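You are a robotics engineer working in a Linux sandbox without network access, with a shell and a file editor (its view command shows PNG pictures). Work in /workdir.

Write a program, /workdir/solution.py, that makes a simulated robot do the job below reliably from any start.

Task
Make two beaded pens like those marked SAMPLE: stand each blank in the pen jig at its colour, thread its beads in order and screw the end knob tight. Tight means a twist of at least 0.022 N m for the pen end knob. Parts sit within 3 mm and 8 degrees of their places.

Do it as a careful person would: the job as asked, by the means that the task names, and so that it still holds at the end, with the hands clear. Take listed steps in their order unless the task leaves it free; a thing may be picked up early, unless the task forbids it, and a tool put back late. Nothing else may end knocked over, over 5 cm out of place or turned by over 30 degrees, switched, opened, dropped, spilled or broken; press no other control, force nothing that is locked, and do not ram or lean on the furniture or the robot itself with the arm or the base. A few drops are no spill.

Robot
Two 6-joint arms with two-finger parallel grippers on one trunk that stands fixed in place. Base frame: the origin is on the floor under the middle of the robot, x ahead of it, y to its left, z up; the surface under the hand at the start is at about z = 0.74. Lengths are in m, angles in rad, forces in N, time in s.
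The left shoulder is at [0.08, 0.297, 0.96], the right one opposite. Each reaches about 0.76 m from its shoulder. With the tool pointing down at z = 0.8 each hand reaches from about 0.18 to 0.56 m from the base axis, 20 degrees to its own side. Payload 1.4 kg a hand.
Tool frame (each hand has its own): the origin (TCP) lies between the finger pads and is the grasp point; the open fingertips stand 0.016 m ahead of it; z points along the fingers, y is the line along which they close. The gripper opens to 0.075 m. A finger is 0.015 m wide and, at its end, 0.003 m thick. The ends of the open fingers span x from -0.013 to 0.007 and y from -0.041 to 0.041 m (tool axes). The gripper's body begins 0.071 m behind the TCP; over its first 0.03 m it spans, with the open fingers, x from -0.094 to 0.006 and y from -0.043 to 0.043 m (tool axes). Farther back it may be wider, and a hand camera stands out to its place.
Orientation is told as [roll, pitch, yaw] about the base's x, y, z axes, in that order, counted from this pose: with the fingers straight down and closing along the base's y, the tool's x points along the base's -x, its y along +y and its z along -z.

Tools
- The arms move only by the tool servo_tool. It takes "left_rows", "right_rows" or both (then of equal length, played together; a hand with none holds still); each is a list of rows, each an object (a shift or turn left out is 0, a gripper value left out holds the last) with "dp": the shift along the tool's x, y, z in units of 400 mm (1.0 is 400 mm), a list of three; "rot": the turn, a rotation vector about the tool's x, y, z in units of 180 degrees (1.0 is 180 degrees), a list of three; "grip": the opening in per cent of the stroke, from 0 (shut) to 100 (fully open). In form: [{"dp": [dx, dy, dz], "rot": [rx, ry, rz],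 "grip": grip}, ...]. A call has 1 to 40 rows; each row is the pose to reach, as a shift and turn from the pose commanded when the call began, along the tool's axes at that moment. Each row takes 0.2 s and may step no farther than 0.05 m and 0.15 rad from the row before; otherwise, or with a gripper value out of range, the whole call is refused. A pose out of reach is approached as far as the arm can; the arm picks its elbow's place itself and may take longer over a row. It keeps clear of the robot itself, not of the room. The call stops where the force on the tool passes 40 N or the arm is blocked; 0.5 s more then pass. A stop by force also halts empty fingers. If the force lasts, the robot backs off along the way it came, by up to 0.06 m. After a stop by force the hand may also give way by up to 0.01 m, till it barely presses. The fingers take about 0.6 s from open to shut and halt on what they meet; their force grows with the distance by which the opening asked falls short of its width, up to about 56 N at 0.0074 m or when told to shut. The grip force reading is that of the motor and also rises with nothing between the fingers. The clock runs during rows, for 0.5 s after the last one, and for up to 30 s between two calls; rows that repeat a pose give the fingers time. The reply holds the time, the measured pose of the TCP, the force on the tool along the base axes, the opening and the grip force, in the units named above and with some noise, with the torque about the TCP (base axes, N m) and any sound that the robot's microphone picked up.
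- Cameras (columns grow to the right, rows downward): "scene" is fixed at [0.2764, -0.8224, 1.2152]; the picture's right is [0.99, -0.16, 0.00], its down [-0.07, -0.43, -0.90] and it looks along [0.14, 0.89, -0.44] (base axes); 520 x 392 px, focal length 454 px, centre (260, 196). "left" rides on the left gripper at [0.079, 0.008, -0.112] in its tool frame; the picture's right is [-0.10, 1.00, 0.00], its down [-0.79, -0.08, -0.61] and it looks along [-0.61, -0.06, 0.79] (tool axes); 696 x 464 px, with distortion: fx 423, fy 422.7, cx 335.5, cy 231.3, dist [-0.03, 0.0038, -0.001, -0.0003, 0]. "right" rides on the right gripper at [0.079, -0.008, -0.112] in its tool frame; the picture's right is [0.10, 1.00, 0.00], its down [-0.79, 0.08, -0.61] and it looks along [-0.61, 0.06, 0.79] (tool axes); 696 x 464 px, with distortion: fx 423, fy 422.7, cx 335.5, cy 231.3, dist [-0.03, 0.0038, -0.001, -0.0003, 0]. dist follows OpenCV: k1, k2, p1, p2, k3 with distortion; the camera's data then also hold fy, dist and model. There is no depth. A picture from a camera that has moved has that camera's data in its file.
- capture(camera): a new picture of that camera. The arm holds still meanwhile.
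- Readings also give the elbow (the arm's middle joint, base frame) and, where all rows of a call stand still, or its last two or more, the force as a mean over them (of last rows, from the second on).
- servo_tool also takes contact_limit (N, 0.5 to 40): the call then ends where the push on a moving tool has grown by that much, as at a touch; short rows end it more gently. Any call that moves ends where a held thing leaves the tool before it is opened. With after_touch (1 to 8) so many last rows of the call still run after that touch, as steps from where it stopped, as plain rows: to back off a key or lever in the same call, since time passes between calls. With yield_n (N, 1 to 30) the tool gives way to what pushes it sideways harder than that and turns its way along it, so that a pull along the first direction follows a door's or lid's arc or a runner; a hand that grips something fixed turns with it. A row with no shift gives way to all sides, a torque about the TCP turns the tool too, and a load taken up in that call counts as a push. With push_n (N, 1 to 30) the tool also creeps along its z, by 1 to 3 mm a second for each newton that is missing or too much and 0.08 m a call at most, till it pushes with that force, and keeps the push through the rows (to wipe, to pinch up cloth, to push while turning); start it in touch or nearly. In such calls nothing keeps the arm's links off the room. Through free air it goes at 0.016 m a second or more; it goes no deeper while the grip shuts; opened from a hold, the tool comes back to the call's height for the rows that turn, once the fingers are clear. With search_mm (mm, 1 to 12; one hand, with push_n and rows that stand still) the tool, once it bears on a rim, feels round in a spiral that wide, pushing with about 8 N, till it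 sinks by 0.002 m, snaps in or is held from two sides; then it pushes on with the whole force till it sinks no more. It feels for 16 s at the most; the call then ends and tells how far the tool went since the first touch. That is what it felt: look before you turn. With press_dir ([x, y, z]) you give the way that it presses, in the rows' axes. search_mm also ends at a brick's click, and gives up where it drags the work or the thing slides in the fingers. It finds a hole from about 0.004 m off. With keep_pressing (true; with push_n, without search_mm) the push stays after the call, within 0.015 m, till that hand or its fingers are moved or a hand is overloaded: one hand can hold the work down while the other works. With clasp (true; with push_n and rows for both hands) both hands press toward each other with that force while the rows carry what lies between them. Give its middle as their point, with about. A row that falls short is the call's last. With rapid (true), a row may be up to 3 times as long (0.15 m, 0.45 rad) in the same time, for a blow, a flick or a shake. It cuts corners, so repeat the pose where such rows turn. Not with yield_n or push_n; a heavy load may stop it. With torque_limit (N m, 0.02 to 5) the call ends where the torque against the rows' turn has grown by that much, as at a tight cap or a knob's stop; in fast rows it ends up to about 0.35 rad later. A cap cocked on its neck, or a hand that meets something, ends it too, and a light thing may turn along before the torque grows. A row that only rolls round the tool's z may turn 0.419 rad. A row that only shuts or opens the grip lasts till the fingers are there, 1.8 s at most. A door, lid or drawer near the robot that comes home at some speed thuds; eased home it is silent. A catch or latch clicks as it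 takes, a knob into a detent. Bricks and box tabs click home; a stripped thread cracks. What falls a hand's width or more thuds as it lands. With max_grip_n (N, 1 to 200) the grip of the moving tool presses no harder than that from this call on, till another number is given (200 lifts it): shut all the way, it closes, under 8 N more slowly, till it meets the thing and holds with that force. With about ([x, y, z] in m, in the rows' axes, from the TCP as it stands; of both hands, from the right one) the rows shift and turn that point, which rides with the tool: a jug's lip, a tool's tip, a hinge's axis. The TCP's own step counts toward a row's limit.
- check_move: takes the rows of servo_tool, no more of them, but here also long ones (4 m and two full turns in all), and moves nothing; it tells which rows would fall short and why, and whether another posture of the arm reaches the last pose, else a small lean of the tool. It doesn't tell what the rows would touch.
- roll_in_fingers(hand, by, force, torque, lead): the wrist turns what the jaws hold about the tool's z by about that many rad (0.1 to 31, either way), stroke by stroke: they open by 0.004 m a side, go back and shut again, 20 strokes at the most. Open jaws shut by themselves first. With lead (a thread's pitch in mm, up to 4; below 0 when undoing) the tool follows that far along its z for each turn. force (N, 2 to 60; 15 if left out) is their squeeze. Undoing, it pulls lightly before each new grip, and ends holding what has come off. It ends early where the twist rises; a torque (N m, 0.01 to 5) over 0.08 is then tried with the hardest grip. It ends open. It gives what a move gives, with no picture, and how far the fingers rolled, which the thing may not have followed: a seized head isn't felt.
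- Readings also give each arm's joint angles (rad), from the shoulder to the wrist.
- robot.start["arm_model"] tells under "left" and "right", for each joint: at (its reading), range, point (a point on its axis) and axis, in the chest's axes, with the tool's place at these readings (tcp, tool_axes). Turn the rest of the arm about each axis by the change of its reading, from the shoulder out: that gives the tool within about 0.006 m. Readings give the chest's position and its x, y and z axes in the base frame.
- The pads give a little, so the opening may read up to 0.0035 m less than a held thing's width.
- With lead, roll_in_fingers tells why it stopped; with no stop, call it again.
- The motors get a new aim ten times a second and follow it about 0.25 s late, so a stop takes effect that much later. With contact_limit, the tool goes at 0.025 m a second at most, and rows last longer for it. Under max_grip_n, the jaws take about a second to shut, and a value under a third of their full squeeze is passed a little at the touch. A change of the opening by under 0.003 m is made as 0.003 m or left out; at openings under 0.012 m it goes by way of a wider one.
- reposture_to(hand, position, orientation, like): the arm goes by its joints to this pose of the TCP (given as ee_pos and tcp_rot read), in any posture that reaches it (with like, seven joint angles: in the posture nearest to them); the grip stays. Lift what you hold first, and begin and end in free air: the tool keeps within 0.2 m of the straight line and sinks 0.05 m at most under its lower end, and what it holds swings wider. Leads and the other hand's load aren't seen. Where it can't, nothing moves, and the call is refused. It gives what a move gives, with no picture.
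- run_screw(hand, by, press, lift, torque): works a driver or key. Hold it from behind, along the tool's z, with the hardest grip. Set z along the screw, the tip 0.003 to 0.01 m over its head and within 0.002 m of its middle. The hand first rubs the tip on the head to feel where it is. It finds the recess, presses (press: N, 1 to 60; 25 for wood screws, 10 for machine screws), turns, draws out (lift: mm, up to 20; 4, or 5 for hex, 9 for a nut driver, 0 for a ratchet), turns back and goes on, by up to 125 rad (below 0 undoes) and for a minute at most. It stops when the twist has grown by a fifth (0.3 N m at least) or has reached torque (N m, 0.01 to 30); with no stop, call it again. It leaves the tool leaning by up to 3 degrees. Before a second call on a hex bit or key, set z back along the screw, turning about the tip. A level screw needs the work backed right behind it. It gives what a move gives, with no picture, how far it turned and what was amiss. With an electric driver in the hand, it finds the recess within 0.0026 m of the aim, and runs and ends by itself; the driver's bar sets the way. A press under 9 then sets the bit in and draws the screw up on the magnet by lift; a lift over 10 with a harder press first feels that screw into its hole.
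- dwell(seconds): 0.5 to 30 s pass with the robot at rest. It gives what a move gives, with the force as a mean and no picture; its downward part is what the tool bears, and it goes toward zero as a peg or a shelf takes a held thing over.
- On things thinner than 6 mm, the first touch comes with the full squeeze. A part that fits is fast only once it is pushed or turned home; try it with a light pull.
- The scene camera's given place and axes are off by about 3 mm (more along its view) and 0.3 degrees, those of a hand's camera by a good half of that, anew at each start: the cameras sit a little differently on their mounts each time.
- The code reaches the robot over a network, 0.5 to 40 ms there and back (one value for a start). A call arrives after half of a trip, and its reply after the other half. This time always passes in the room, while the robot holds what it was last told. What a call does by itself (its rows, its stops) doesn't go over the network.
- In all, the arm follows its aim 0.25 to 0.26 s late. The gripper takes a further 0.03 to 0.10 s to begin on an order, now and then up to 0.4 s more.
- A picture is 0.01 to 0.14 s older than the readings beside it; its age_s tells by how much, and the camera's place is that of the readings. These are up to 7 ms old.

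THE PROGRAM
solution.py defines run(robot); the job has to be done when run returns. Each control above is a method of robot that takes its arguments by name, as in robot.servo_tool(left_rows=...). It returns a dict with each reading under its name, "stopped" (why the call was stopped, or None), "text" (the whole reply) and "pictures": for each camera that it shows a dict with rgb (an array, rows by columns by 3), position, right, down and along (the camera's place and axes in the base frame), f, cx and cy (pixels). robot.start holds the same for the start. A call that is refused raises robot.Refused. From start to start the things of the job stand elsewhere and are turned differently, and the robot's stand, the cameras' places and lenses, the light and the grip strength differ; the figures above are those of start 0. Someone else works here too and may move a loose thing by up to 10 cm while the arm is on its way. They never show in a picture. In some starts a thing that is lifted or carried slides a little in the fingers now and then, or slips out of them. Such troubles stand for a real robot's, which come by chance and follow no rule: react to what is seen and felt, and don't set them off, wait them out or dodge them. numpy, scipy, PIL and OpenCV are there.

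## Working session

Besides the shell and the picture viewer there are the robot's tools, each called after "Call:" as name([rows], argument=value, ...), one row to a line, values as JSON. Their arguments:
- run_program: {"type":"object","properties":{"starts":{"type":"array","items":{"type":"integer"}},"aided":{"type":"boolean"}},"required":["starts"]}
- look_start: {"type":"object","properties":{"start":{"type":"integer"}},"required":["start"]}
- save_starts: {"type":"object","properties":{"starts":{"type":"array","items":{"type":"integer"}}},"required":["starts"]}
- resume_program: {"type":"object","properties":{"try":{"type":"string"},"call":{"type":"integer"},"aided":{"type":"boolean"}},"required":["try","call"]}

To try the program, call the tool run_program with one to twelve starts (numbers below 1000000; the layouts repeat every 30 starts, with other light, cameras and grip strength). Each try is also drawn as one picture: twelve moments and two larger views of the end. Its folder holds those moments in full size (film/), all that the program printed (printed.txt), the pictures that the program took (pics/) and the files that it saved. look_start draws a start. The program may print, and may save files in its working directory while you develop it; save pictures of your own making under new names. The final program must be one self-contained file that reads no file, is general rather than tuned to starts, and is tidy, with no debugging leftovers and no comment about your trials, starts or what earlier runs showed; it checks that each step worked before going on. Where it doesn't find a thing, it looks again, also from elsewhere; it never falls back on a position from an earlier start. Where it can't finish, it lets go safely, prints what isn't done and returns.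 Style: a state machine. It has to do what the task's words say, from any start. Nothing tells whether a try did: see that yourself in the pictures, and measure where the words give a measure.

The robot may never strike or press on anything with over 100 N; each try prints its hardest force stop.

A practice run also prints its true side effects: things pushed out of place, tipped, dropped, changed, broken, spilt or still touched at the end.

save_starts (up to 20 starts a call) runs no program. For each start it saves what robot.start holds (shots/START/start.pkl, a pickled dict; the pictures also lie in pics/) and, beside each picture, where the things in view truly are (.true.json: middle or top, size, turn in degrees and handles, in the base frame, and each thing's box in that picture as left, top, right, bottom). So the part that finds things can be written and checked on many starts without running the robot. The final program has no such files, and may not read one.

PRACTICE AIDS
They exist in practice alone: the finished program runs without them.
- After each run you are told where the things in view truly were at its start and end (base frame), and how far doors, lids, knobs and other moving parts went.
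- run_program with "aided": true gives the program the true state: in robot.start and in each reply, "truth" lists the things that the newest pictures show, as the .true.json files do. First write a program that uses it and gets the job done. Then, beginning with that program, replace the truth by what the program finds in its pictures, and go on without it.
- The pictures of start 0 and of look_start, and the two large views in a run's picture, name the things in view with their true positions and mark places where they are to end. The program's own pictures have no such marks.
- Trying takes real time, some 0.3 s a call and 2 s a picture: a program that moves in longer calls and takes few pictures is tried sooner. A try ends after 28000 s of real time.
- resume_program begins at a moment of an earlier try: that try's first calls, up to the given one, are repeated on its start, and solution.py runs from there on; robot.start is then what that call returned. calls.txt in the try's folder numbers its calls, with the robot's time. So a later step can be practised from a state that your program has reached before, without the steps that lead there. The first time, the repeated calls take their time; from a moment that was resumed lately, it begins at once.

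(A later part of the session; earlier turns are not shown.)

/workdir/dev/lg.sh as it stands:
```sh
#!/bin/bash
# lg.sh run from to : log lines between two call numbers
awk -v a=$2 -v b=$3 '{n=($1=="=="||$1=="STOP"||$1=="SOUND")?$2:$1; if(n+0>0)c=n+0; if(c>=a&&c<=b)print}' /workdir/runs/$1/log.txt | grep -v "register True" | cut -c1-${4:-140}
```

```bash
cd /workdir; cat src/80_job*
```

```text
# ---------------------------------------------------------------- the job

PATIENCE = 5            # setbacks of one step before its pen is given up
SQUEEZE = 18.0
ROD_SLOPES = (-8, 3, 14, 26)        # degrees, at which the rod's tip is best watched
NUDGES = np.array([0, 0, 1.2, -1.2, 2.4, -2.4]) * MM        # how far ahead of the rod to aim, one try after the other
TWIST = 0.045           # N m at which a stroke on the knob ends; tight is 0.022


class State(enum.Enum):
    SURVEY = 'survey'
    CHOOSE = 'choose'
    INSPECT = 'inspect'
    PICK = 'pick'
    SET_DOWN = 'set_down'
    STAND = 'stand'
    THREAD = 'thread'
    START_KNOB = 'start_knob'
    TEST_KNOB = 'test_knob'
    TIGHTEN = 'tighten'
    RECOVER = 'recover'
    FINISH = 'finish'
    DONE = 'done'


class Job:
    """The state machine. Each state is a method that returns the next state or raises a Setback."""

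    def __init__(self, robot):
        self.rig = Rig(robot)
        self.scene = Scene()
        self.planner = Planner(self.rig, self.scene)
        self.state = State.SURVEY
        self.recipes = {}       # what each sample bears, from the collar up
        self.tight = set()
        self.setbacks = collections.Counter()
        self.step = None        # the pen in work, and how many parts it has; -1 before its blank stands
        self.part = None        # the loose part that is to be picked
        self.hand = None
        self.held = None        # the part in that hand: its pose in tool axes, the end that goes first at -z
        self.facing = None      # the tool's axes for bringing it to the jig
        self.exits = {}         # the shift that takes a hand out of a narrow place
        self.tours = 0
        self.errands = []       # parts that have to be moved away from the jig while it is empty, each with its step
        self.retried = False    # the held part has had its second go at the jig
        self.misses = 0         # how often the held knob has missed the thread
        self.seated = None      # the tool's pose with the held knob on the rod, while the pen may hang on it

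    def advance(self):
        try:
            self.state = getattr(self, self.state.value)()
        except (Setback, self.rig.robot.Refused) as trouble:
            print(f'{self.state.value}: {trouble}')
            self.setbacks[self.step] += 1
            hopeless = self.setbacks[self.step] > PATIENCE + 2 or self.setbacks[None] >= PATIENCE
            self.state = State.FINISH if hopeless else State.RECOVER

    # ------------------------------------------------------------ states

    def survey(self):
        """Look the table over with both hands; the first time, also calibrate and read the samples."""
        rig, scene = self.rig, self.scene
        views = self.tour()
        if not self.recipes:
            calibrate(rig.hands, views)
            scene.find_fixtures(views)
        scene.find_loose(views)
        if not self.recipes:
            self.recipes = {name: scene.read_sample(name, self.look_at(origin + 0.075 * UP, (10, 22), (0.2, 0.25, 0.3)) + views)
                            + [KNOB] for name, origin in scene.samples.items()}
        steps = {kind: (name, recipe.index(kind)) for name, recipe in self.recipes.items() for kind in recipe}
        self.errands = [(part, steps[part.kind]) for part in scene.parts
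                        if not scene.pens and part.kind in steps and self.setbacks[steps[part.kind]] < 2
                        and self.planner.hemmed_in(part, steps[part.kind][0], self.recipes)]
        return State.CHOOSE

    def choose(self):
        """After the errands both blanks come first, then all beads, then the knobs."""
        self.part = None
        if self.errands:
            self.part, self.step = self.errands.pop()
            return State.INSPECT
        steps = [(name, self.scene.progress(name)) for name in BLANKS if name not in self.tight]
        steps = [step for step in steps if self.setbacks[step] < PATIENCE]
        if not steps:
            return State.FINISH

        def urgency(step):
            left = len(self.recipes[step[0]]) - step[1]
            return step[1] >= 0, left <= 1, self.setbacks[step], left

        self.step = min(steps, key=urgency)
        return State.TIGHTEN if self.step[1] == len(self.recipes[self.step[0]]) else State.INSPECT

    def inspect(self):
        """Look closely at the likeliest part till one proves to be of the wanted kind."""
        scene, kind = self.scene, self.wanted
        group = LOOKALIKES if kind in LOOKALIKES else (kind,)
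        guesses = [part for part in scene.parts if part.kind is kind or part.kind in group and not part.checked]
        if not guesses:
            raise Setback(f'no {kind.name} is in view')
        guess = max(guesses, key=lambda part: (part.kind is kind, part is self.part,
                                               part.quality + 0.5 * ((part.kind in PALE) == (kind in PALE))))
        focus, views = guess.pose.p + 0.02 * UP * (kind.blank and guess.upright), []
        for count in (2, 4):
            views = self.look_at(focus, (40, 28, 55, 70, 82), (0.17, 0.2, 0.24, 0.3), count, views)
            fits = [scene.locate_blank(guess, views)] if kind.blank else [scene.locate(k, guess.pose.p, views) for k in group]
            found = sorted(filter(None, fits), key=lambda part: -part.claim - 0.1 * (part.kind is guess.kind))
            if found and found[0].upright and all(rival.claim < found[0].claim - 0.2 for rival in found[1:]):
                break
        scene.parts.remove(guess)
        if not found:
            if guess.quality > 1.0:
                raise Setback(f'the {guess.kind.name} is no longer where it was')
            return State.INSPECT
        self.part = found[0]
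        self.part.checked = True
        scene.parts.append(self.part)
        return State.PICK if self.part.kind is kind else State.INSPECT

    def pick(self):
        rig, scene, part = self.rig, self.scene, self.part
        grasp, entry = self.approach(part)
        hand = self.hand = grasp.hand
        hold = Pose(np.zeros(3), part.pose.R).inverse() @ grasp.pose
        views = [rig.look(hand.name)]
        solids, height = scene.tall_solids(part), scene.seat(part)[2]
        self.exits[hand] = entry
        rig.settle(hand, (follow_loose(part, views, solids, height) @ hold).shifted(0.022 * UP), 0.0015, 0.008, 1)
        views.append(rig.look(hand.name))
        part.pose = follow_loose(part, views, solids, height)
        rise = 0.0
        for _ in range(3):
            for _ in range(3):
                goal = rig.settle(hand, (part.pose @ hold).shifted(rise * UP), 0.0008, 0.012, 4)
                views.append(rig.look(hand.name))
                aimed, part.pose = part.pose, follow_loose(part, views, solids, height)
                if norm(part.pose.p - aimed.p) < 0.002:
                    break
            surplus = (hand.pose.apply(GRIP) - goal.apply(GRIP))[2]
            if surplus > 0.0012:
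                rig.glide(hand, hand.aim.shifted(-surplus * UP), step=0.002)
            rig.relax(hand)
            rig.grip(hand, 0, max_grip_n=SQUEEZE)
            excess = hand.gap + 0.8 * MM - grasp.width
            outward = (hand.pose.local(part.pose.p) - hold.inverse().p)[::2].max() * (not part.kind.blank)
            if abs(excess) < 0.0018 and outward < 0.0045 + 0.5 * rise + 0.0005 * self.setbacks[self.step]:
                break
            rig.grip(hand, grasp.gap)
            rise += 0.002 * (excess > 0.0018)       # something low was caught as well
            views.clear()
        else:
            raise Setback(f'the fingers did not close on the {part.kind.name} as expected')
        scene.parts.remove(part)
        seat = squared_up(part.kind, hand.pose.inverse() @ part.pose)
        self.take(Part(part.kind, Pose(seat.p, seat.R @ rot_x(math.pi * (grasp.end > 0)))))
        self.exits[hand] = lift_of(part) * UP
        self.withdraw(hand)
        self.retried, self.misses = False, 0
        self.check_hold([rig.look(hand.name)])
        return self.onward()

    def set_down(self):
        """Rest the held part on the table, to be grasped anew."""
        rig, hand = self.rig, self.hand
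        pose, placed = self.planner.set_down(hand, self.held, self.name)
        self.park(rig.other(hand))
        self.go(hand, pose.shifted(0.04 * UP))
        rig.settle(hand, pose.shifted(0.007 * UP), 0.002, tries=2)
        self.exits[hand] = 0.05 * UP
        rig.glide(hand, hand.aim.shifted(-0.009 * UP), step=0.002)
        self.let_go()
        self.scene.parts.append(placed)
        self.setbacks[self.step] += 0.5
        return State.CHOOSE

    def stand(self):
        """Stand the held blank in the jig."""
        rig, scene, hand, name = self.rig, self.scene, self.hand, self.name
        hole = scene.holes[name]
        depth = JIG_TOP - STANDING - BLANK_FOOT
        posts = self.bring(hole, depth, hole + 0.035 * UP, (25, 38))
        for height in (0.01, 0.007, 0.007):
            rig.settle(hand, self.hover(hole, height), 0.001, tries=4)
            side = self.watch(posts)[1]
            hole = find_marks([RINGS[name]], scene.holes[name], [side], [self.outline], across(side, hole)).pose.p
            if norm((self.foot - hole)[:2]) < 0.002 and angle_between(hand.pose.R @ self.held.axis, UP) < 2.5 * DEG:
                break
        self.exits[hand] = 0.07 * UP
        rig.glide(hand, self.sunk(hole, depth + 0.003), step=0.004, contact_limit=22)
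        if hole[2] - self.foot[2] < depth - 0.015:
            raise Setback(f'the {name} blank did not go into the jig')
        scene.pens[name] = []
        self.exits[hand] = -BACK_OFF * ahead(self.facing) + 0.01 * UP
        self.let_go()
        return self.check_pen()

    def thread(self):
        """Put the held bead on the rod, take it well down and let it slide the rest of the way."""
        rig, hand = self.rig, self.hand
        tip = self.scene.on_axis(self.name, TIP)
        posts = self.bring(tip, self.descent, tip, ROD_SLOPES)
        for nudge in NUDGES:
            tip = self.line_up(tip, posts, 0.0035, nudge)
            if rig.glide(hand, self.sunk(tip, 0.0075), step=0.002):
                raise Setback(f'the {hand.name} hand was stopped at the rod')
            seen, quality = self.see_tip(tip, self.watch(posts, threaded=True), 0.005)
            if quality > 0.4 and tip[2] - self.foot[2] > 0.004 and norm((self.foot - seen)[:2]) < 0.0022:
                break
            rig.glide(hand, self.hover(tip, 0.022), step=0.005)
        else:
            raise Setback(f'the {self.held.kind.name} does not go on the rod')
        self.exits[hand] = 0.05 * UP
        rig.glide(hand, self.sunk(tip, self.descent), step=0.004)
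        self.scene.pens[self.name].append(self.held.kind)
        self.exits[hand] = -BACK_OFF * ahead(self.facing) + 0.01 * UP
        self.let_go()
        return self.check_pen()

    def start_knob(self):
        """Set the held knob on the rod and give it a first turn."""
        rig, hand = self.rig, self.hand
        tip = self.scene.on_axis(self.name, TIP)
        tip = self.line_up(tip, self.bring(tip, self.descent, tip, ROD_SLOPES), 0.0055, NUDGES[self.misses % len(NUDGES)])
        self.seated = self.sunk(tip, 0.0055)
        rig.glide(hand, self.seated, step=0.002)
        self.park(rig.other(hand))
        centre = (hand.pose @ self.held.pose).p
        yaws = headings_from(hand, hand.aim, centre, Space(self.scene.tall_solids(self.name)), self.planner.resting(hand))
        rig.send({hand: [hand.joints_for(hand.aim.turned(rot_z(yaw), centre), 0) for yaw in yaws]})
        self.seated = hand.aim
        return State.TEST_KNOB

    def test_knob(self):
        """Lift the knob a little: if it has taken the thread, the pen comes along, and the knob can be let go."""
        rig, hand, beads = self.rig, self.hand, self.scene.pens[self.name]

        def find_bead(*places):
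            view = rig.look(hand.name)
            fits = [find_marks(beads[-1:], place, [view], [self.outline], across(view, place)) for place in places]
            return view, max(fits, key=lambda fit: fit.quality).pose.p

        rig.glide(hand, self.seated, step=0.002)
        low, (_, left) = hand.pose, find_bead(self.foot - (beads[-1].height / 2 + 0.004) * UP)
        for _ in range(6):
            if hand.pose.p[2] < low.p[2] + 0.006:
                rig.glide(hand, hand.aim.shifted(0.004 * UP), step=0.002)
        lifted = hand.pose.apply(low.local(left))
        view, seen = find_bead(lifted, left)
        from_lifted, from_left = norm(view.project(np.array([lifted, left])) - view.project(seen))
        if lifted[2] - left[2] > 0.004 and from_left < from_lifted:
            self.seated, self.misses = None, self.misses + 1
            if self.misses % len(NUDGES):
                return State.START_KNOB
            raise Setback('the knob does not take the thread')
        rig.glide(hand, self.seated, step=0.002)
        self.exits[hand], thuds = 0.035 * UP, rig.thuds
        beads.append(KNOB)
        self.let_go()
        if rig.thuds > thuds:
            beads.pop()
            raise Setback('the knob fell off the rod')
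        return State.CHOOSE

    def tighten(self):
        """One hand holds the barrel while the other turns the knob, stroke by stroke, till the twist ends two strokes."""
        rig, scene, name = self.rig, self.scene, self.name
        hand, pitch, first, last, hold = self.planner.screwing(name)
        self.park(hand)
        self.hold_barrel(rig.other(hand), hold)
        top = scene.pens[name][-2]
        marks = [lowered(top, 0.011 + top.height / 2), KNOB]
        centre = scene.on_axis(name, scene.stack_top(name, -1) + 0.011)
        centres = np.array([centre, centre])        # of the knob, as the hand finds it at the end and at the start of its stroke

        def arc(start, end, rise, aside=0.0):
            yaws = np.linspace(start, end, math.ceil(abs(end - start) / YAW_STEP) + 1)
            points = np.transpose([np.interp(yaws, (last, first), column) for column in centres.T])
            return [hand.reach(holding(point + [0, aside, rise], attitude(yaw, pitch))) for yaw, point in zip(yaws, points)]

        def allowed(end):
            """The end of the stroke, drawn in to where the robot still lets the arms come."""
            paths = [arc(middle, end, rise, -0.006 * hand.side) for rise in (0, 0.03)]
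            count = min(rig.playable(hand, path) for path in paths) - int(self.setbacks[self.step])
            return middle + (end - middle) * max(count - 1, 0) / (len(paths[0]) - 1)

        middle = (first + last) / 2
        self.go(hand, holding(centre + 0.03 * UP, attitude(middle, pitch)), 0.028)
        self.exits[hand] = 0.035 * UP
        first, last = allowed(first), allowed(last)
        if first - last < 0.4:
            raise Setback(f'no room to turn the knob of the {name} pen')
        points, sights = [], []
< truncated lines 295-313 >
...              raise Setback(f'the fingers did not close on the knob of the {name} pen')
            stopped = rig.send({hand: arc(first, last, 0.001)[1:]}, torque_limit=TWIST)
            yaw = first + wrap(heading(ahead(hand.aim.R)) - first)
            rig.grip(hand, 0.028)
            turned += max(first - yaw, 0.5)
            stops = stops + 1 if stopped and 'torque' in stopped and first - yaw < 0.7 * (first - last) else 0
        self.withdraw(hand)
        self.park(hand)
        rig.grip(rig.other(hand), 0.04)
        self.tight.add(name)
        return State.CHOOSE

    def recover(self):
        """Get the hands free, see what the pen in work still bears, and look the table over again."""
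        rig = self.rig
        if self.held and self.hand.gap < 0.002:
            self.take(None)
        if self.seated:
            return State.TEST_KNOB
        for hand in rig.hands:
            if not (self.held and hand is self.hand) and hand.gap < 0.022:
                rig.grip(hand, 0.034)
        for hand in rig.hands:
            self.withdraw(hand)
        if self.held:
            spent, self.retried = self.retried, self.setbacks[self.step] > 2 or not self.held.kind.blank
            return State.SET_DOWN if spent else self.onward()
        if self.step and KNOB not in self.scene.pens.get(self.name, [KNOB]):
            self.take_stock()
        return State.SURVEY

    def finish(self):
        """Put down what is still held and take the hands away."""
        for _ in range(3):
            for hand in self.rig.hands:
                with contextlib.suppress(Setback, self.rig.robot.Refused):
                    if self.seated:
                        self.test_knob()
                    self.park(hand)
                    if self.held and hand is self.hand:
                        self.set_down()
        return State.DONE

    def report(self):
        for name in BLANKS:
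            if name not in self.scene.pens:
                print(f'Not done: the {name} blank does not stand in the jig.')
            elif name not in self.tight:
                missing = ', '.join(kind.name for kind in self.recipes[name][len(self.scene.pens[name]):])
                print(f'Not done: the {name} pen ' + (f'lacks {missing}.' if missing else 'is not screwed tight.'))
            else:
                print(f'The {name} pen is done.')

    # ------------------------------------------------------------ moving

    @property
    def name(self):
        return self.step[0]

    @property
    def wanted(self):
        name, count = self.step
        return BLANKS[name] if count < 0 else self.recipes[name][count]

    def onward(self):
        """The state that comes next for the held part."""
        kind = self.held.kind
        self.facing = self.planner.facing(self.hand, self.held, self.name)
        if self.facing is None or not (kind.blank or self.name in self.scene.pens):
            return State.SET_DOWN
        return State.STAND if kind.blank else State.START_KNOB if kind is KNOB else State.THREAD

    def withdraw(self, hand):
        if hand in self.exits:
            shift = self.exits.pop(hand)
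            poses = (hand.aim.shifted(share * shift) for share in np.linspace(0, 1, 8)[1:])
            poses = list(itertools.takewhile(lambda pose: hand.joints_for(pose, 0.01) is not None, poses))
            stopped = poses and self.rig.glide(hand, *poses)
            if stopped:
                raise Setback(f'the {hand.name} hand was stopped: {stopped}')

    def travel(self, hand, q, gap=None):
        self.withdraw(hand)
        self.rig.anchor(hand)
        if norm(q - hand.told) > 0.002 and not self.rig.travel(hand, q, self.scene.space(), gap):
            raise Setback(f'no free way for the {hand.name} hand')

    def go(self, hand, pose, gap=None):
        self.travel(hand, hand.reach(pose), gap)

    def park(self, hand):
        self.travel(hand, hand.rest)
        self.rig.anchor(hand)

    def approach(self, part):
        """Bring open fingers near a part for the best grasp that the arms may reach; after setbacks, for another one.

        Returns the grasp and the shift that is left."""
        rig, grasps = self.rig, self.planner.grasps(part, self.name)
        tried = list(itertools.islice(grasps, int(self.setbacks[self.step] / 2)))
        for grasp in itertools.chain(itertools.islice(grasps, 6), tried):
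            hand, pose = grasp.hand, grasp.pose.shifted(part.pose.p)
            entry = 0.025 * UP - 0.05 * ahead(pose.R) if part.kind.blank and part.upright else 0.05 * UP
            self.park(rig.other(hand))
            self.withdraw(hand)
            rig.anchor(hand)
            if rig.travel(hand, hand.reach(pose.shifted(entry)), self.scene.space(), grasp.gap) and rig.allows(hand, [hand.reach(pose)]):
                return grasp, entry
        raise Setback(f'the fingers cannot get at the {part.kind.name}')

    def take(self, part):
        """Note what the working hand holds."""
        self.held, self.seated = part, None
        if part is None:
            self.hand.load = np.zeros((0, 4))
        elif part.kind.blank:
            self.hand.load = np.array([(*part.pose.apply(z * UP), 0.006) for z in np.arange(BLANK_FOOT + 0.005, BLANK_TIP, 0.009)])
        else:
            self.hand.load = np.array([(*part.pose.p, norm(part.kind.points).max())])

    def let_go(self):
        self.rig.grip(self.hand, self.hand.gap + 0.015)
        self.take(None)
        self.withdraw(self.hand)

    def hold_barrel(self, hand, hold):
        """Grip the pen's barrel, feeling for the depth at which the fingers reach it but miss the beads."""
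        rig, blank = self.rig, BLANKS[self.name]
        origin, forward = self.scene.on_axis(self.name, STANDING), ahead(hold.R)
        entry = 0.01 * UP - BACK_OFF * forward
        self.go(hand, hold.shifted(entry), 0.036)
        seen = find_marks([stub(blank)], origin, [rig.look(hand.name)], free=hold.R * [0, 1, 0]).pose.p
        hold = hold.shifted(seen - origin)
        self.exits[hand] = entry
        rig.glide(hand, hold.shifted(0.008 * UP), step=0.006)
        for _ in range(4):
            rig.settle(hand, hold, 0.001, 0.008, 3)
            rig.grip(hand, 0, max_grip_n=22)
            surplus = hand.gap + MM - 2 * blank.radius
            if abs(surplus) < 0.0012:
                return
            rig.grip(hand, 0.036)
            hold = hold.shifted(-math.copysign(0.003, surplus) * forward)
        raise Setback(f'the fingers did not close on the {self.name} barrel')

    # ------------------------------------------------------------ looking

    def tour(self):
        """Pictures from both hands along the survey poses, turned a little differently each round."""
        rig = self.rig
        if self.tours:
            for hand in rig.hands:
                self.park(hand)
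        turn = (0, 6, -6)[self.tours % 3]
        self.tours += 1

        def stop(hand, index):
            x, y, z, yaw, pitch, roll = SURVEY[(index + 7 * (hand is rig.right)) % len(SURVEY)]
            return hand.solve(Pose(np.array([x, y * hand.side, z]),
                                   attitude(*np.radians([(yaw + turn) * hand.side, pitch, roll * hand.side]))))

        views = []
        rig.move_together({rig.left: stop(rig.left, 0)}, {rig.left: FULL_GAP})
        for index in range(len(SURVEY)):
            if rig.move_together({hand: stop(hand, index) for hand in rig.hands}, dict.fromkeys(rig.hands, FULL_GAP)):
                raise Setback('a hand was stopped while looking round')
            views += [rig.look(hand.name) for hand in rig.hands]
        return views

    def look_at(self, point, slopes, ranges, count=2, views=()):
        """Pictures of a point from different sides, at these slopes (degrees) and ranges; the first of each is best."""
        rig = self.rig
        views = list(views)

        def merit(sight, reach):
            apart = min([angle_between(sight, point - view.camera.p) for view in views] + [1.2])
            return apart - 4 * reach - 0.8 * abs(math.asin(-sight[2]) - slopes[0] * DEG) if apart > 0.25 else None

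        for hand in sorted(rig.hands, key=lambda hand: -hand.side * point[1]):
            self.park(rig.other(hand))
            self.withdraw(hand)
            while len(views) < count:
                posts = rig.viewpoints(hand, point, self.scene.space(), merit, ranges, np.radians(slopes))
                if not any(self.visit(hand, posts)):
                    break
                views.append(rig.look(hand.name))
            if len(views) == count:
                break
        if not views:
            raise Setback('there is no place to look from')
        return views

    def visit(self, hand, posts):
        """Take a hand to one after the other of these viewpoints, skipping those near an earlier one; yields whether it got there."""
        self.rig.anchor(hand)
        tried = []
        for q in itertools.islice(posts, 300):
            eye = (hand.pose_at(q) @ hand.mount).p
            if len(tried) < 12 and all(norm(eye - old) > (0.07 if reached else 0.02) for old, reached in tried):
                tried.append((eye, self.rig.travel(hand, q, self.scene.space(), FULL_GAP, detours=0)))
                yield tried[-1][1]

    def check_hold(self, views, threaded=False):
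        if self.hand.gap < 0.002 or follow_held(self.held, self.hand, views, threaded).quality < 0.6 * self.held.kind.least:
            raise Setback(f'the {self.held.kind.name} is not held as it should be')

    def check_pen(self):
        """See with both hands that the last part is where it belongs."""
        views = [self.rig.look(hand.name) for hand in self.rig.hands]
        if not self.scene.shows_part(self.name, self.step[1], views):
            self.take_stock()
            if self.scene.progress(self.name) <= self.step[1]:
                raise Setback(f'the {self.wanted.name} is not on its place')
        return State.CHOOSE

    def take_stock(self):
        """Look closely at the pen in work and strike out what it does not bear."""
        scene, name = self.scene, self.name
        views = self.look_at(scene.on_axis(name, scene.stack_top(name) - 0.01), (12, 25), (0.19, 0.23, 0.28), 3)
        while name in scene.pens and scene.shows_part(name, len(scene.pens[name]) - 1, views) is False:
            if scene.pens[name]:
                scene.pens[name].pop()
            else:
                del scene.pens[name]

    # ------------------------------------------------------------ lining up

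    @property
    def lead(self):
        """The end of the held part that goes first, in tool axes."""
        kind = self.held.kind
        return self.held.pose.apply((BLANK_FOOT if kind.blank else -kind.height / 2) * UP)

    @property
    def foot(self):
        return self.hand.pose.apply(self.lead)

    @property
    def descent(self):
        """How far the hand takes a part down the rod."""
        return min(0.025, TIP - self.scene.stack_top(self.name) - 0.002)

    @property
    def outline(self):
        return (self.hand.pose @ self.held.pose).apply(self.held.kind.points)

    def hover(self, spot, height):
        """The tool pose at which the held part stands upright this high over a spot."""
        R = swing(self.facing @ self.held.axis, UP) @ self.facing
        return Pose(spot + height * UP - R @ self.lead, R)

    def sunk(self, spot, depth):
        """The aim that takes the held part straight down to this depth below a spot."""
        return self.hand.aim.shifted((spot[2] - self.foot[2] - depth) * UP)

    def bring(self, spot, depth, focus, slopes):
        """Carry the held part over a spot and set the other hand to watch it go down by depth. Returns further posts."""
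        rig, hand = self.rig, self.hand
        self.go(hand, self.hover(spot, 0.028))
        self.exits[hand] = 0.03 * UP
        tool = self.hover(spot, 0)
        outline = (tool @ self.held.pose).apply(self.held.kind.points)
        others = [hole for name, hole in self.scene.holes.items() if name != self.name] + list(self.scene.samples.values())

        def merit(sight, reach):
            finger = tool.apply(finger_corners(hand.gap, -np.sign(sight @ tool.R[:, 1]), 0, 2))
            sideways = np.cross(unit(level(sight)), UP)
            return (2.5 * min(share_in_view(outline, finger, sight), 0.6) + 2 * min(abs(sideways @ ahead(tool.R)), 0.75)
                    + 25 * min(0.025, *(abs(sideways @ (pen - spot)) for pen in others)) - 5 * reach)

        work = [tool.shifted(rise * UP - back * ahead(tool.R))
                for rise, back in ((0, 0), (0.028, 0), (-depth, 0), (0.01 - depth, BACK_OFF))]
        posts = rig.viewpoints(rig.other(hand), focus, self.scene.space(), merit, (0.2, 0.24, 0.28, 0.34), np.radians(slopes), work)
        posts = (reached and rig.allows(hand, list(map(hand.reach, work))) for reached in self.visit(rig.other(hand), posts))
        if not any(posts):
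            raise Setback('there is no place to watch from')
        return posts

    def watch(self, posts, threaded=False):
        """The working hand's picture and the watching hand's, which has to show the fingertips; both correct the held part's pose."""
        rig, hand = self.rig, self.hand
        while True:
            own, side = rig.look(hand.name), rig.look(rig.other(hand).name)
            if side.inside(side.project(hand.pose.p), 20) and register(side, hand, self.outline):
                self.check_hold([own, side], threaded)
                return [own, side]
            if not any(posts):
                raise Setback(f'the {hand.name} hand is not seen from the side')

    def see_tip(self, tip, views, reach, rise=0.0):
        marks = rod_marks(self.scene.pens[self.name], TIP - self.scene.stack_top(self.name))
        return find_tip(marks, tip, views, self.outline, reach, rise)

    def line_up(self, tip, posts, height, nudge):
        """Bring the held part to a height over the rod, and ahead of it by a nudge. Returns where the rod's tip is seen."""
        rig, hand = self.rig, self.hand
        aside = nudge * ahead(self.facing)
        rig.settle(hand, self.hover(tip, 0.013), 0.002, 0.008, 2)
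        for spare in (2, 1, 0):
            seen, quality = self.see_tip(level(tip) + TIP * UP, self.watch(posts), 0.011, 0.006)
            if quality > 0.85 or not (spare and any(posts)):
                break
        if quality < 0.6:
            raise Setback(f'the rod of the {self.name} pen is not seen')
        tip = seen
        for _ in range(3):
            rig.settle(hand, self.hover(tip + aside, height), 0.0005)
            seen, quality = self.see_tip(tip, self.watch(posts), 0.003)
            tip = seen if quality > 0.6 else tip
            if norm((self.foot - tip - aside)[:2]) < 0.0009:
                break
        return tip


def run(robot):
    job = Job(robot)
    while job.state is not State.DONE:
        job.advance()
    job.report()
```

```bash
cd /workdir; sh dev/lg.sh 052_start87 828 900 220; rm -f tmp/a.png; python dev/ov.py 4 find_tip 052_start87:742-830 2>&1 | tail -3
```

```text
   828 follow_held n2 q2.33 seen0.62 loc[ 2.3  0.2 11.6] tilt0.3 e[ 0.9 -0.  -0.8] T0
   828 find_tip q1.57 d[-0.3  0.5 -1.4] at[ 499.8 -106.7  908.6] foot[ 0.2  0.7 13.5]
   831 settle n3 miss[-0.2 -0.2  1.2]
   833 follow_held n2 q2.35 seen0.62 loc[ 2.3  0.2 11.7] tilt0.1 e[ 1.5 -0.4 -0.7] T0
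   833 find_tip q1.62 d[-0.1 -1.5  0. ] at[ 499.7 -108.2  908.6] foot[-1.2  0.8  4.7]
   836 settle n3 miss[-0.3  0.3  0.7]
   838 follow_held n2 q2.30 seen0.63 loc[ 2.2  0.2 11.7] tilt0.2 e[ 1.3 -0.4 -1.2] T0
   838 find_tip q1.60 d[-0.6 -0.6  0. ] at[ 499.1 -108.8  908.6] foot[-0.8  0.4  4.2]
   841 settle n3 miss[-0.3  0.5 -0.3]
   843 follow_held n2 q2.37 seen0.62 loc[ 2.3  0.2 11.6] tilt0.1 e[ 0.8  0.1 -1.2] T0
   843 find_tip q1.55 d[ 0.4 -0.1  0. ] at[ 499.5 -108.9  908.6] foot[-1.8 -0.   3.2]
   846 follow_held n2 q2.10 seen0.61 loc[ 2.3 -0.  11.6] tilt0.1 e[ 1.4 -0.8 -1.4] T0
   846 find_tip q1.37 d[-0.5 -1.7  0. ] at[ 499.  -110.6  908.6] foot[-1.6  0.7 -6. ]
   SOUND 848 heard: thud
   851 shows_part pink 4 False
   862 shows_part pink 4 False
   862 shows_part pink 3 True
thread: the pink ball is not on its place
== 862 recover ('pink', 4) t972 real1161
   871 shows_part pink 3 True
== 871 survey ('pink', 4) t981 real1168
```

```bash
cd /workdir; cat src/75_look*; sed -n 290,316p src/80_job.py
```

```text
# ---------------------------------------------------------------- close looks

def across(view, point):
    """The two directions in which a picture shows a point move, as columns."""
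    return swing(UP, point - view.camera.p) @ SIDEWAYS


def far_finger(view, tool):
    return 1 if tool.local(view.camera.p)[1] < 0 else -1


def register(view, hand, outline):
    """Shift a watching camera till the model of a hand's fingertips covers them. False if they do not show."""
    tool, gap = view.tools[hand.name]
    hidden = view.cover(2, but=[(hand.name, -1), (hand.name, 1)])
    patches = [Patch(view, tool, Kind('fingertip', BLACK, finger_corners(gap, sign, 0, 2), bores=(), cut=(-1,)),
                     hidden | view.mask([outline] * (sign == far_finger(view, tool)), 4), 0.014) for sign in (-1, 1)]
    fit = track(patches, tool, 0.01, trust=0.06, free=across(view, tool.p))
    view.shift(tool.p - fit.pose.p)
    return fit.score > 0.25


def near_cover(book, eye):
    """The cover of a book that is turned to an eye; the pale pages beside it may not show."""
    return dataclasses.replace(book, points=book.points[book.points[:, 1] * eye[1] > 0], bores=())


def follow_held(part, hand, views, threaded):
    """Fit a part that a hand holds; its pose is given, and corrected, in the tool's axes.

    The hand's own picture comes first and fixes the line on which the part lies. A watching camera tells
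    its place on that line, and is shifted by what is left over, so that it measures from the part itself."""
    tool, own = hand.pose, views[0]
    kind = dataclasses.replace(part.kind, bores=()) if threaded else part.kind
    pose = tool @ part.pose
    front = dataclasses.replace(kind, colour=ANY_COLOUR) if part.kind in PALE else kind
    side = dataclasses.replace(kind, colour=Contrast, ribbed=False) if kind.colour is WHITE else kind

    def refit(patches, pose, reach, trust, stretch=np.eye(3)):
        """Fit what one picture shows: a shift across its sight line and, of a blank, the lean about that line."""
        axes = patches[0].frame.R
        spin = heading(axes[:, 2] @ pose.R) * kind.blank
        return track(patches, Pose(pose.p, pose.R @ rot_z(spin)), reach, (0.05 * kind.blank, 0, 0), trust, stretch @ axes @ SIDEWAYS)

    patches = [Patch(own, pose, front, own.cover(1), 0.011)]
    fit = refit(patches, pose, 0.005, 0.15)
    pose = fit.pose
    for view in views[1:]:
        hidden = view.cover(1, but=[(hand.name, far_finger(view, tool))])
        flat, ray = across(view, pose.p), unit(pose.p - own.camera.p)
        slant = flat @ flat.T @ ray
        stretch = np.eye(3) + (0.4 + 1.6 * kind.blank) * np.outer(slant, slant)
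        shapes = [side] + [near_cover(side, pose.local(view.camera.p))] * (part.kind is BOOK)
        seen = refit([Patch(view, pose, shape, hidden, 0.013 + 0.01 * kind.blank) for shape in shapes], pose, 0.006, 0.08, stretch).pose
        pose = pose.turned(swing(pose.R[:, 2], seen.R[:, 2]), tool.apply(GRIP))
        offset = flat @ flat.T @ (seen.p - pose.p)
        slide = offset @ slant / (slant @ slant + 0.1)
        slide *= (0.6 + 0.4 * (abs(slide) > 0.004)) * (norm(offset - slide * slant) < 0.0012 + 0.4 * kind.blank * norm(offset))
        pose = pose.shifted(slide * ray)
        view.shift(slide * slant - offset)
        patches += [Patch(view, pose, shape, hidden, 0.011) for shape in shapes]
        pose = track(patches, pose, 0.001, trust=0.5).pose
    part.pose = tool.inverse() @ pose
    return fit


def squared_up(kind, pose):
    """A part's pose in tool axes once the pads have shut on it and turned it flat against them."""
    if kind.points is BALL:
        return pose.shifted([0, -pose.p[1], 0])
    closing = pose.R[1]
    kept = np.eye(3)[abs(closing).argmax()] if kind.square or abs(closing[2]) > 0.7 else np.array([1, 1, 0])
    grip = pose.local(GRIP)[2] * UP * kind.blank
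    pose = pose.turned(swing(pose.R @ (closing * kept), [0, 1, 0]), pose.apply(grip))
    return pose.shifted([0, -pose.apply(grip)[1], 0])


def share_in_view(outline, finger, sight):
    """How much of a held part shows beside the finger in front of it, seen along a sight line."""
    part, cover = (cv2.convexHull(np.float32(points @ swing(UP, sight)[:, :2] / MM)) for points in (outline, finger))
    return 1 - cv2.intersectConvexConvex(part, cover)[0] / cv2.contourArea(part)


def follow_loose(part, views, solids, height):
    """Fit a resting part again from the pictures of the hand that comes for it, if they show it.

    The nearest has the last word; along its sight line, the height at which the part should rest counts for half."""
    standing = part.kind.blank and part.upright
    kind = stub(part.kind) if standing else part.kind
    if kind is KNOB:        # it mirrors the dark fingers
        kind = dataclasses.replace(kind, colour=ANY_COLOUR)
    patches = patches_of(kind, part.pose.p, views, solids, margin=0.022)
    if not patches:
        return part.pose
    tilt = 0 if part.upright else 0.08
    fit = track(patches, part.pose, 0.008, (tilt, tilt, 0.08 * kind.square), 0.12)
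    near, far = (track(patches[:1], fit.pose, reach, trust=0.0009 / reach, free=patches[0].frame.R @ SIDEWAYS) for reach in (0.006, 0.018))
    near = far if far.quality > max(near.quality + 0.4, 1.0) else near
    if max(fit.quality, near.quality) < kind.least:
        raise Setback(f'the {kind.name} is no longer where it was')
    ray = patches[0].frame.R[:, 2]
    return near.pose.shifted(0.5 * ray * (height - near.pose.p[2]) * ray[2] / max(ray[2] ** 2, 0.3) * (not kind.blank))


def lowered(kind, drop):
    """A kind of part about an origin that lies so far above its middle."""
    return dataclasses.replace(kind, points=kind.points - drop * UP, bores=())


def rod_marks(beads, free):
    """What shows of a pen near the rod's tip, as kinds with their origin at that tip."""
    marks = [Kind('rod', BRASS, lathe((1.5, -length / MM), (1.5, 0)), bores=(), cut=(-1,)) for length in (min(free, 0.03), 0.005)]
    return marks + [lowered(kind, free + kind.height / 2) for kind in beads[-1:] if free < 0.012]


def find_tip(marks, tip, views, in_front, reach, rise):
    """The rod's tip, within reach beside and rise above or below a point, and how well the last view shows the rod there."""
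    beyond = Kind('rod', BRASS, lathe((1.5, 1.5), (1.5, 6)), bores=(), cut=(-1, 1))
    patches = [[Patch(view, Pose(tip, NO_TURN), kind, view.cover(1) | view.mask([in_front], 2), reach + 0.006)
                for kind in [beyond] + marks] for view in views]

    def doubt(positions, rotations):
        goes_on = np.mean([np.maximum(own[0].match(positions, rotations)[0], 0) for own in patches], 0)
        return 0.4 * goes_on + 0.0006 / reach * np.log1p((norm(positions - tip) / (3 * MM)) ** 2 / 2)

    guesses = [pose for high in np.arange(-rise, rise + MM, 2 * MM) for pose in scatter(tip + high * UP, reach, MM)]
    pose = fit_pose([patch for own in patches for patch in own[1:]], guesses, np.diag([MM, MM, min(rise, MM)]), doubt=doubt).pose
    score, seen = np.mean([patch.match(pose.p[None], pose.R[None]) for patch in patches[-1][1:]], 0)
    return pose.p, score[0] / max(seen[0], 0.35)


def find_marks(marks, point, views, in_front=(), free=np.eye(3), reach=0.007):
    """Fit upright shapes that share one origin near a point; in_front are the corners of what may hide them."""
    prior = Pose(point, NO_TURN)
    patches = []
    for view in views:
        hidden = view.cover(1) | view.mask(in_front, 2)
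        patches += [Patch(view, prior, kind, hidden, max(reach, 0.007) + 0.004) for kind in marks]
    return track(patches, prior, reach, trust=0.0006 / reach, free=free)
        self.exits[hand] = 0.035 * UP
        first, last = allowed(first), allowed(last)
        if first - last < 0.4:
            raise Setback(f'no room to turn the knob of the {name} pen')
        points, sights = [], []
        for start, end in ((middle, last), (last, first)):
            if rig.send({hand: arc(start, end, 0.03) + arc(end, end, 0.02)}):
                raise Setback(f'the {hand.name} hand was stopped over the knob')
            view = rig.look(hand.name)
            fit = find_marks(marks, centre, [view], free=across(view, centre), reach=0.011)
            points.append(fit.pose.p if fit.quality > 0.5 else centre)
            sights.append(points[-1] - view.camera.p)
        centres[:] = meeting(np.array(points), sights, centre)
        yaw, turned, stops = first, 0.0, 0
        while stops < 2:
            if turned > 24 * math.pi or rig.other(hand).gap < BLANKS[name].radius:
                raise Setback(f'the knob of the {name} pen does not get tight')
            rig.send({hand: arc(yaw, first, 0.005) + arc(first, first, 0.003) + arc(first, first, 0.001)})
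            rig.grip(hand, 0, max_grip_n=SQUEEZE)
            if abs(hand.gap + 0.5 * MM - 2 * KNOB.radius) > 0.002:
                if hand.gap < 0.005 and not turned and self.setbacks[self.step]:
                    scene.pens[name].pop()
                rig.grip(hand, 0.028)
                raise Setback(f'the fingers did not close on the knob of the {name} pen')
            stopped = rig.send({hand: arc(first, last, 0.001)[1:]}, torque_limit=TWIST)
            yaw = first + wrap(heading(ahead(hand.aim.R)) - first)
            rig.grip(hand, 0.028)
```

View /workdir/tmp/a.png

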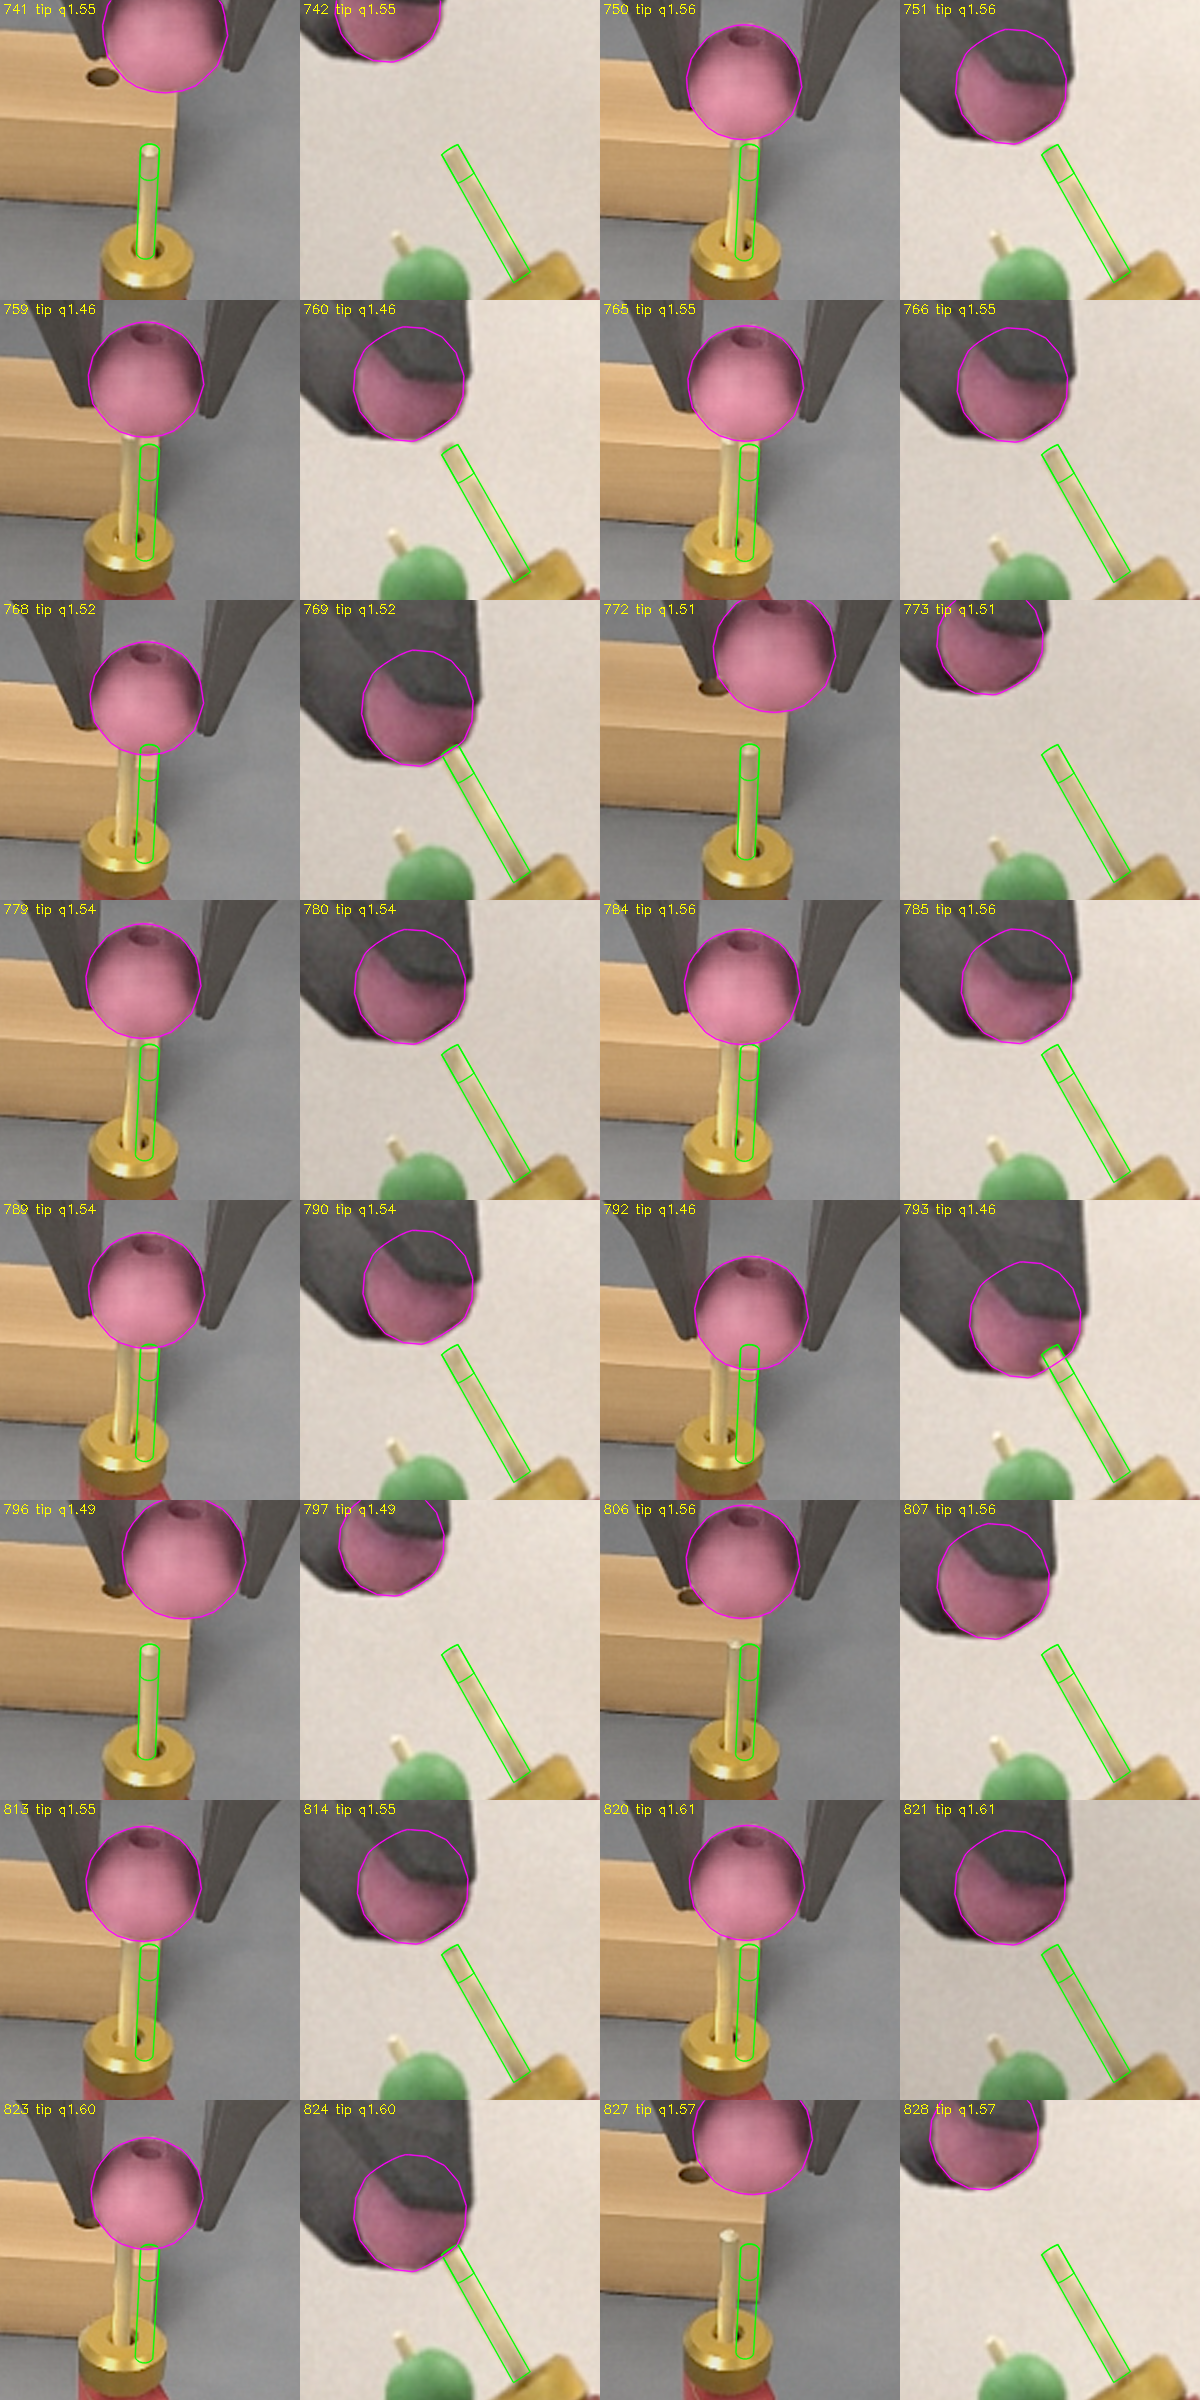

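```bash
cd /workdir; cat dev/ov.py | head -80; cat dev/pm.py; ls runs/052_start87/pics | sed -n 300,380p | tr '\n' ' '
```

```text
import sys,glob;sys.path.insert(0,'/workdir/dev')
from trace_dev import *
def rundir(s): return sorted(glob.glob(f'/workdir/runs/{s}*'))[0]
def tile(v,c,shapes,mm=.024,n=300,text=''):
    """crop about c with outlines; shapes: (points,colour)"""
    p=v.project(np.array(c));s=v.scale(np.array(c))*mm
    g=np.stack(np.meshgrid(np.linspace(1,-1,n),np.linspace(1,-1,n)),-1)*s+p
    im=cv2.remap(v.balanced(),g.astype(np.float32),None,cv2.INTER_CUBIC);im=np.uint8(np.clip(255*(np.maximum(im,0)/230)**.75,0,255)).copy()
    for pts,col in shapes:
        q=(1-(v.project(pts)-p)/s)/2*(n-1)
        if len(pts)==1: cv2.drawMarker(im,tuple(np.int32(np.round(q[0])).tolist()),col,cv2.MARKER_CROSS,7)
        else: cv2.polylines(im,[np.int32(np.round(cv2.convexHull(np.float32(q))*16))],True,col,1,cv2.LINE_AA,4)
    cv2.putText(im,f'{getattr(v,"call","")} {text}',(3,13),0,.42,(255,255,0),1);return im
def fingers(v,name):
    t,g=v.tools[name];return [(t.apply(finger_corners(g,s,0,2)),(0,160,255)) for s in(-1,1)]
def save(ims,cols):
    while len(ims)%cols: ims.append(ims[0]*0)
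    cv2.imwrite('/workdir/tmp/a.png',np.vstack([np.hstack(ims[i:i+cols]) for i in range(0,len(ims),cols)])[...,::-1])
def tiles(run,lo,hi,names):
    ims=[]
    for c,st,name,b,r in events(rundir(run)):
        if not lo<=c<=hi or name not in names: continue
        a,k=loads(b);r=loads(r)
        if name=='follow_held':
            part,hand,vs=a[:3]
            for v in vs: ims.append(tile(v,r.pose.p,fingers(v,hand.name)+[(r.pose.apply(part.kind.points),(0,255,0))]+[(r.pose.apply([[0,0,e*part.kind.height/2]]),(0,255,0)) for e in(-1,1)],.05 if part.kind.blank else .024,text=f'held q{r.quality:.2f}'))
        if name=='find_marks':
            for v in a[2]: ims.append(tile(v,r.pose.p,[(r.pose.apply(m.points),(0,255,0)) for m in a[0]],text=f'marks q{r.quality:.2f}'))
        if name=='find_tip':
            for v in a[2]: ims.append(tile(v,r[0],[(m.points+r[0],(0,255,0)) for m in a[0]]+[(a[3],(255,0,255))],text=f'tip q{r[1]:.2f}'))
        if name=='follow_loose' and r:
            v=a[1][-1];ims.append(tile(v,r.p,fingers(v,v.name)+[(r.apply(a[0].kind.points),(0,255,0))],text='loose'))
        if name=='locate':
            for v in a[3]: ims.append(tile(v,a[2],[(r.pose.apply(r.kind.points),(0,255,0))]+[(r.pose.apply([[0,0,e*r.kind.height/2]]),(255,0,255)) for e in r.kind.bores] if r else [],text=f'{a[1].name} '+(f'q{r.quality:.2f}' if r else '-')))
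    return ims
if __name__=='__main__':
    ims=[]
    for spec in sys.argv[3:]:
        run,rng=spec.split(':');lo,hi=(rng.split('-')*2)[:2];ims+=tiles(run,int(lo),int(hi),sys.argv[2].split(','))
    save(ims,int(sys.argv[1]))
import sys,cv2,numpy as np,glob
# pm.py run cols scale calls... (pictures of an untraced run, by call number)
run=glob.glob(f'/workdir/runs/{sys.argv[1]}*')[0];cols,sc=int(sys.argv[2]),float(sys.argv[3]);ims=[]
caps=[int(l.split()[0]) for l in open(run+'/calls.txt') if 'capture' in l]
fs=sorted(glob.glob(run+'/pics/*.png'),key=lambda f:int(f.split('/')[-1].split('_')[0]))[3:];F=dict(zip(caps,fs))
for a in sys.argv[4:]:
    lo,hi=(a.split('-')*2)[:2]
    for c in caps:
        if int(lo)<=c<=int(hi):
            im=cv2.resize(cv2.imread(F[c])[::-1,::-1],None,fx=sc,fy=sc,interpolation=cv2.INTER_CUBIC if sc>1 else cv2.INTER_AREA)
            cv2.putText(im,f'{c} {F[c].split("_")[-1][0]}',(4,16),0,.55,(0,255,255),1);ims.append(im)
while len(ims)%cols: ims.append(ims[0]*0)
cv2.imwrite('/workdir/tmp/a.png',np.vstack([np.hstack(ims[i:i+cols]) for i in range(0,len(ims),cols)]))
1185_right.png 1187_left.json 1187_left.png 1188_right.json 1188_right.png 1190_left.json 1190_left.png 1191_right.json 1191_right.png 1193_left.json 1193_left.png 1194_right.json 1194_right.png 1196_left.json 1196_left.png 1197_right.json 1197_right.png 1202_left.json 1202_left.png 1205_left.json 1205_left.png 1212_right.json 1212_right.png 1214_right.json 1214_right.png 1219_right.json 1219_right.png 1225_right.json 1225_right.png 1229_right.json 1229_right.png 122_left.json 122_left.png 1236_right.json 1236_right.png 1237_left.json 1237_left.png 1244_right.json 1244_right.png 1245_left.json 1245_left.png 1249_right.json 1249_right.png 1250_left.json 1250_left.png 1256_right.json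 1256_right.png 125_left.json 125_left.png 1261_right.json 1261_right.png 1270_left.json 1270_left.png 1283_right.json 1283_right.png 1285_right.json 1285_right.png 132_right.json 132_right.png 134_right.json 134_right.png 140_right.json 140_right.png 145_right.json 145_right.png 150_right.json 150_right.png 158_right.json 158_right.png 159_left.json 159_left.png 162_right.json 162_right.png 163_left.json 163_left.png 168_left.json 168_left.png 169_right.json 169_right.png 175_right.json 175_right.png 
```

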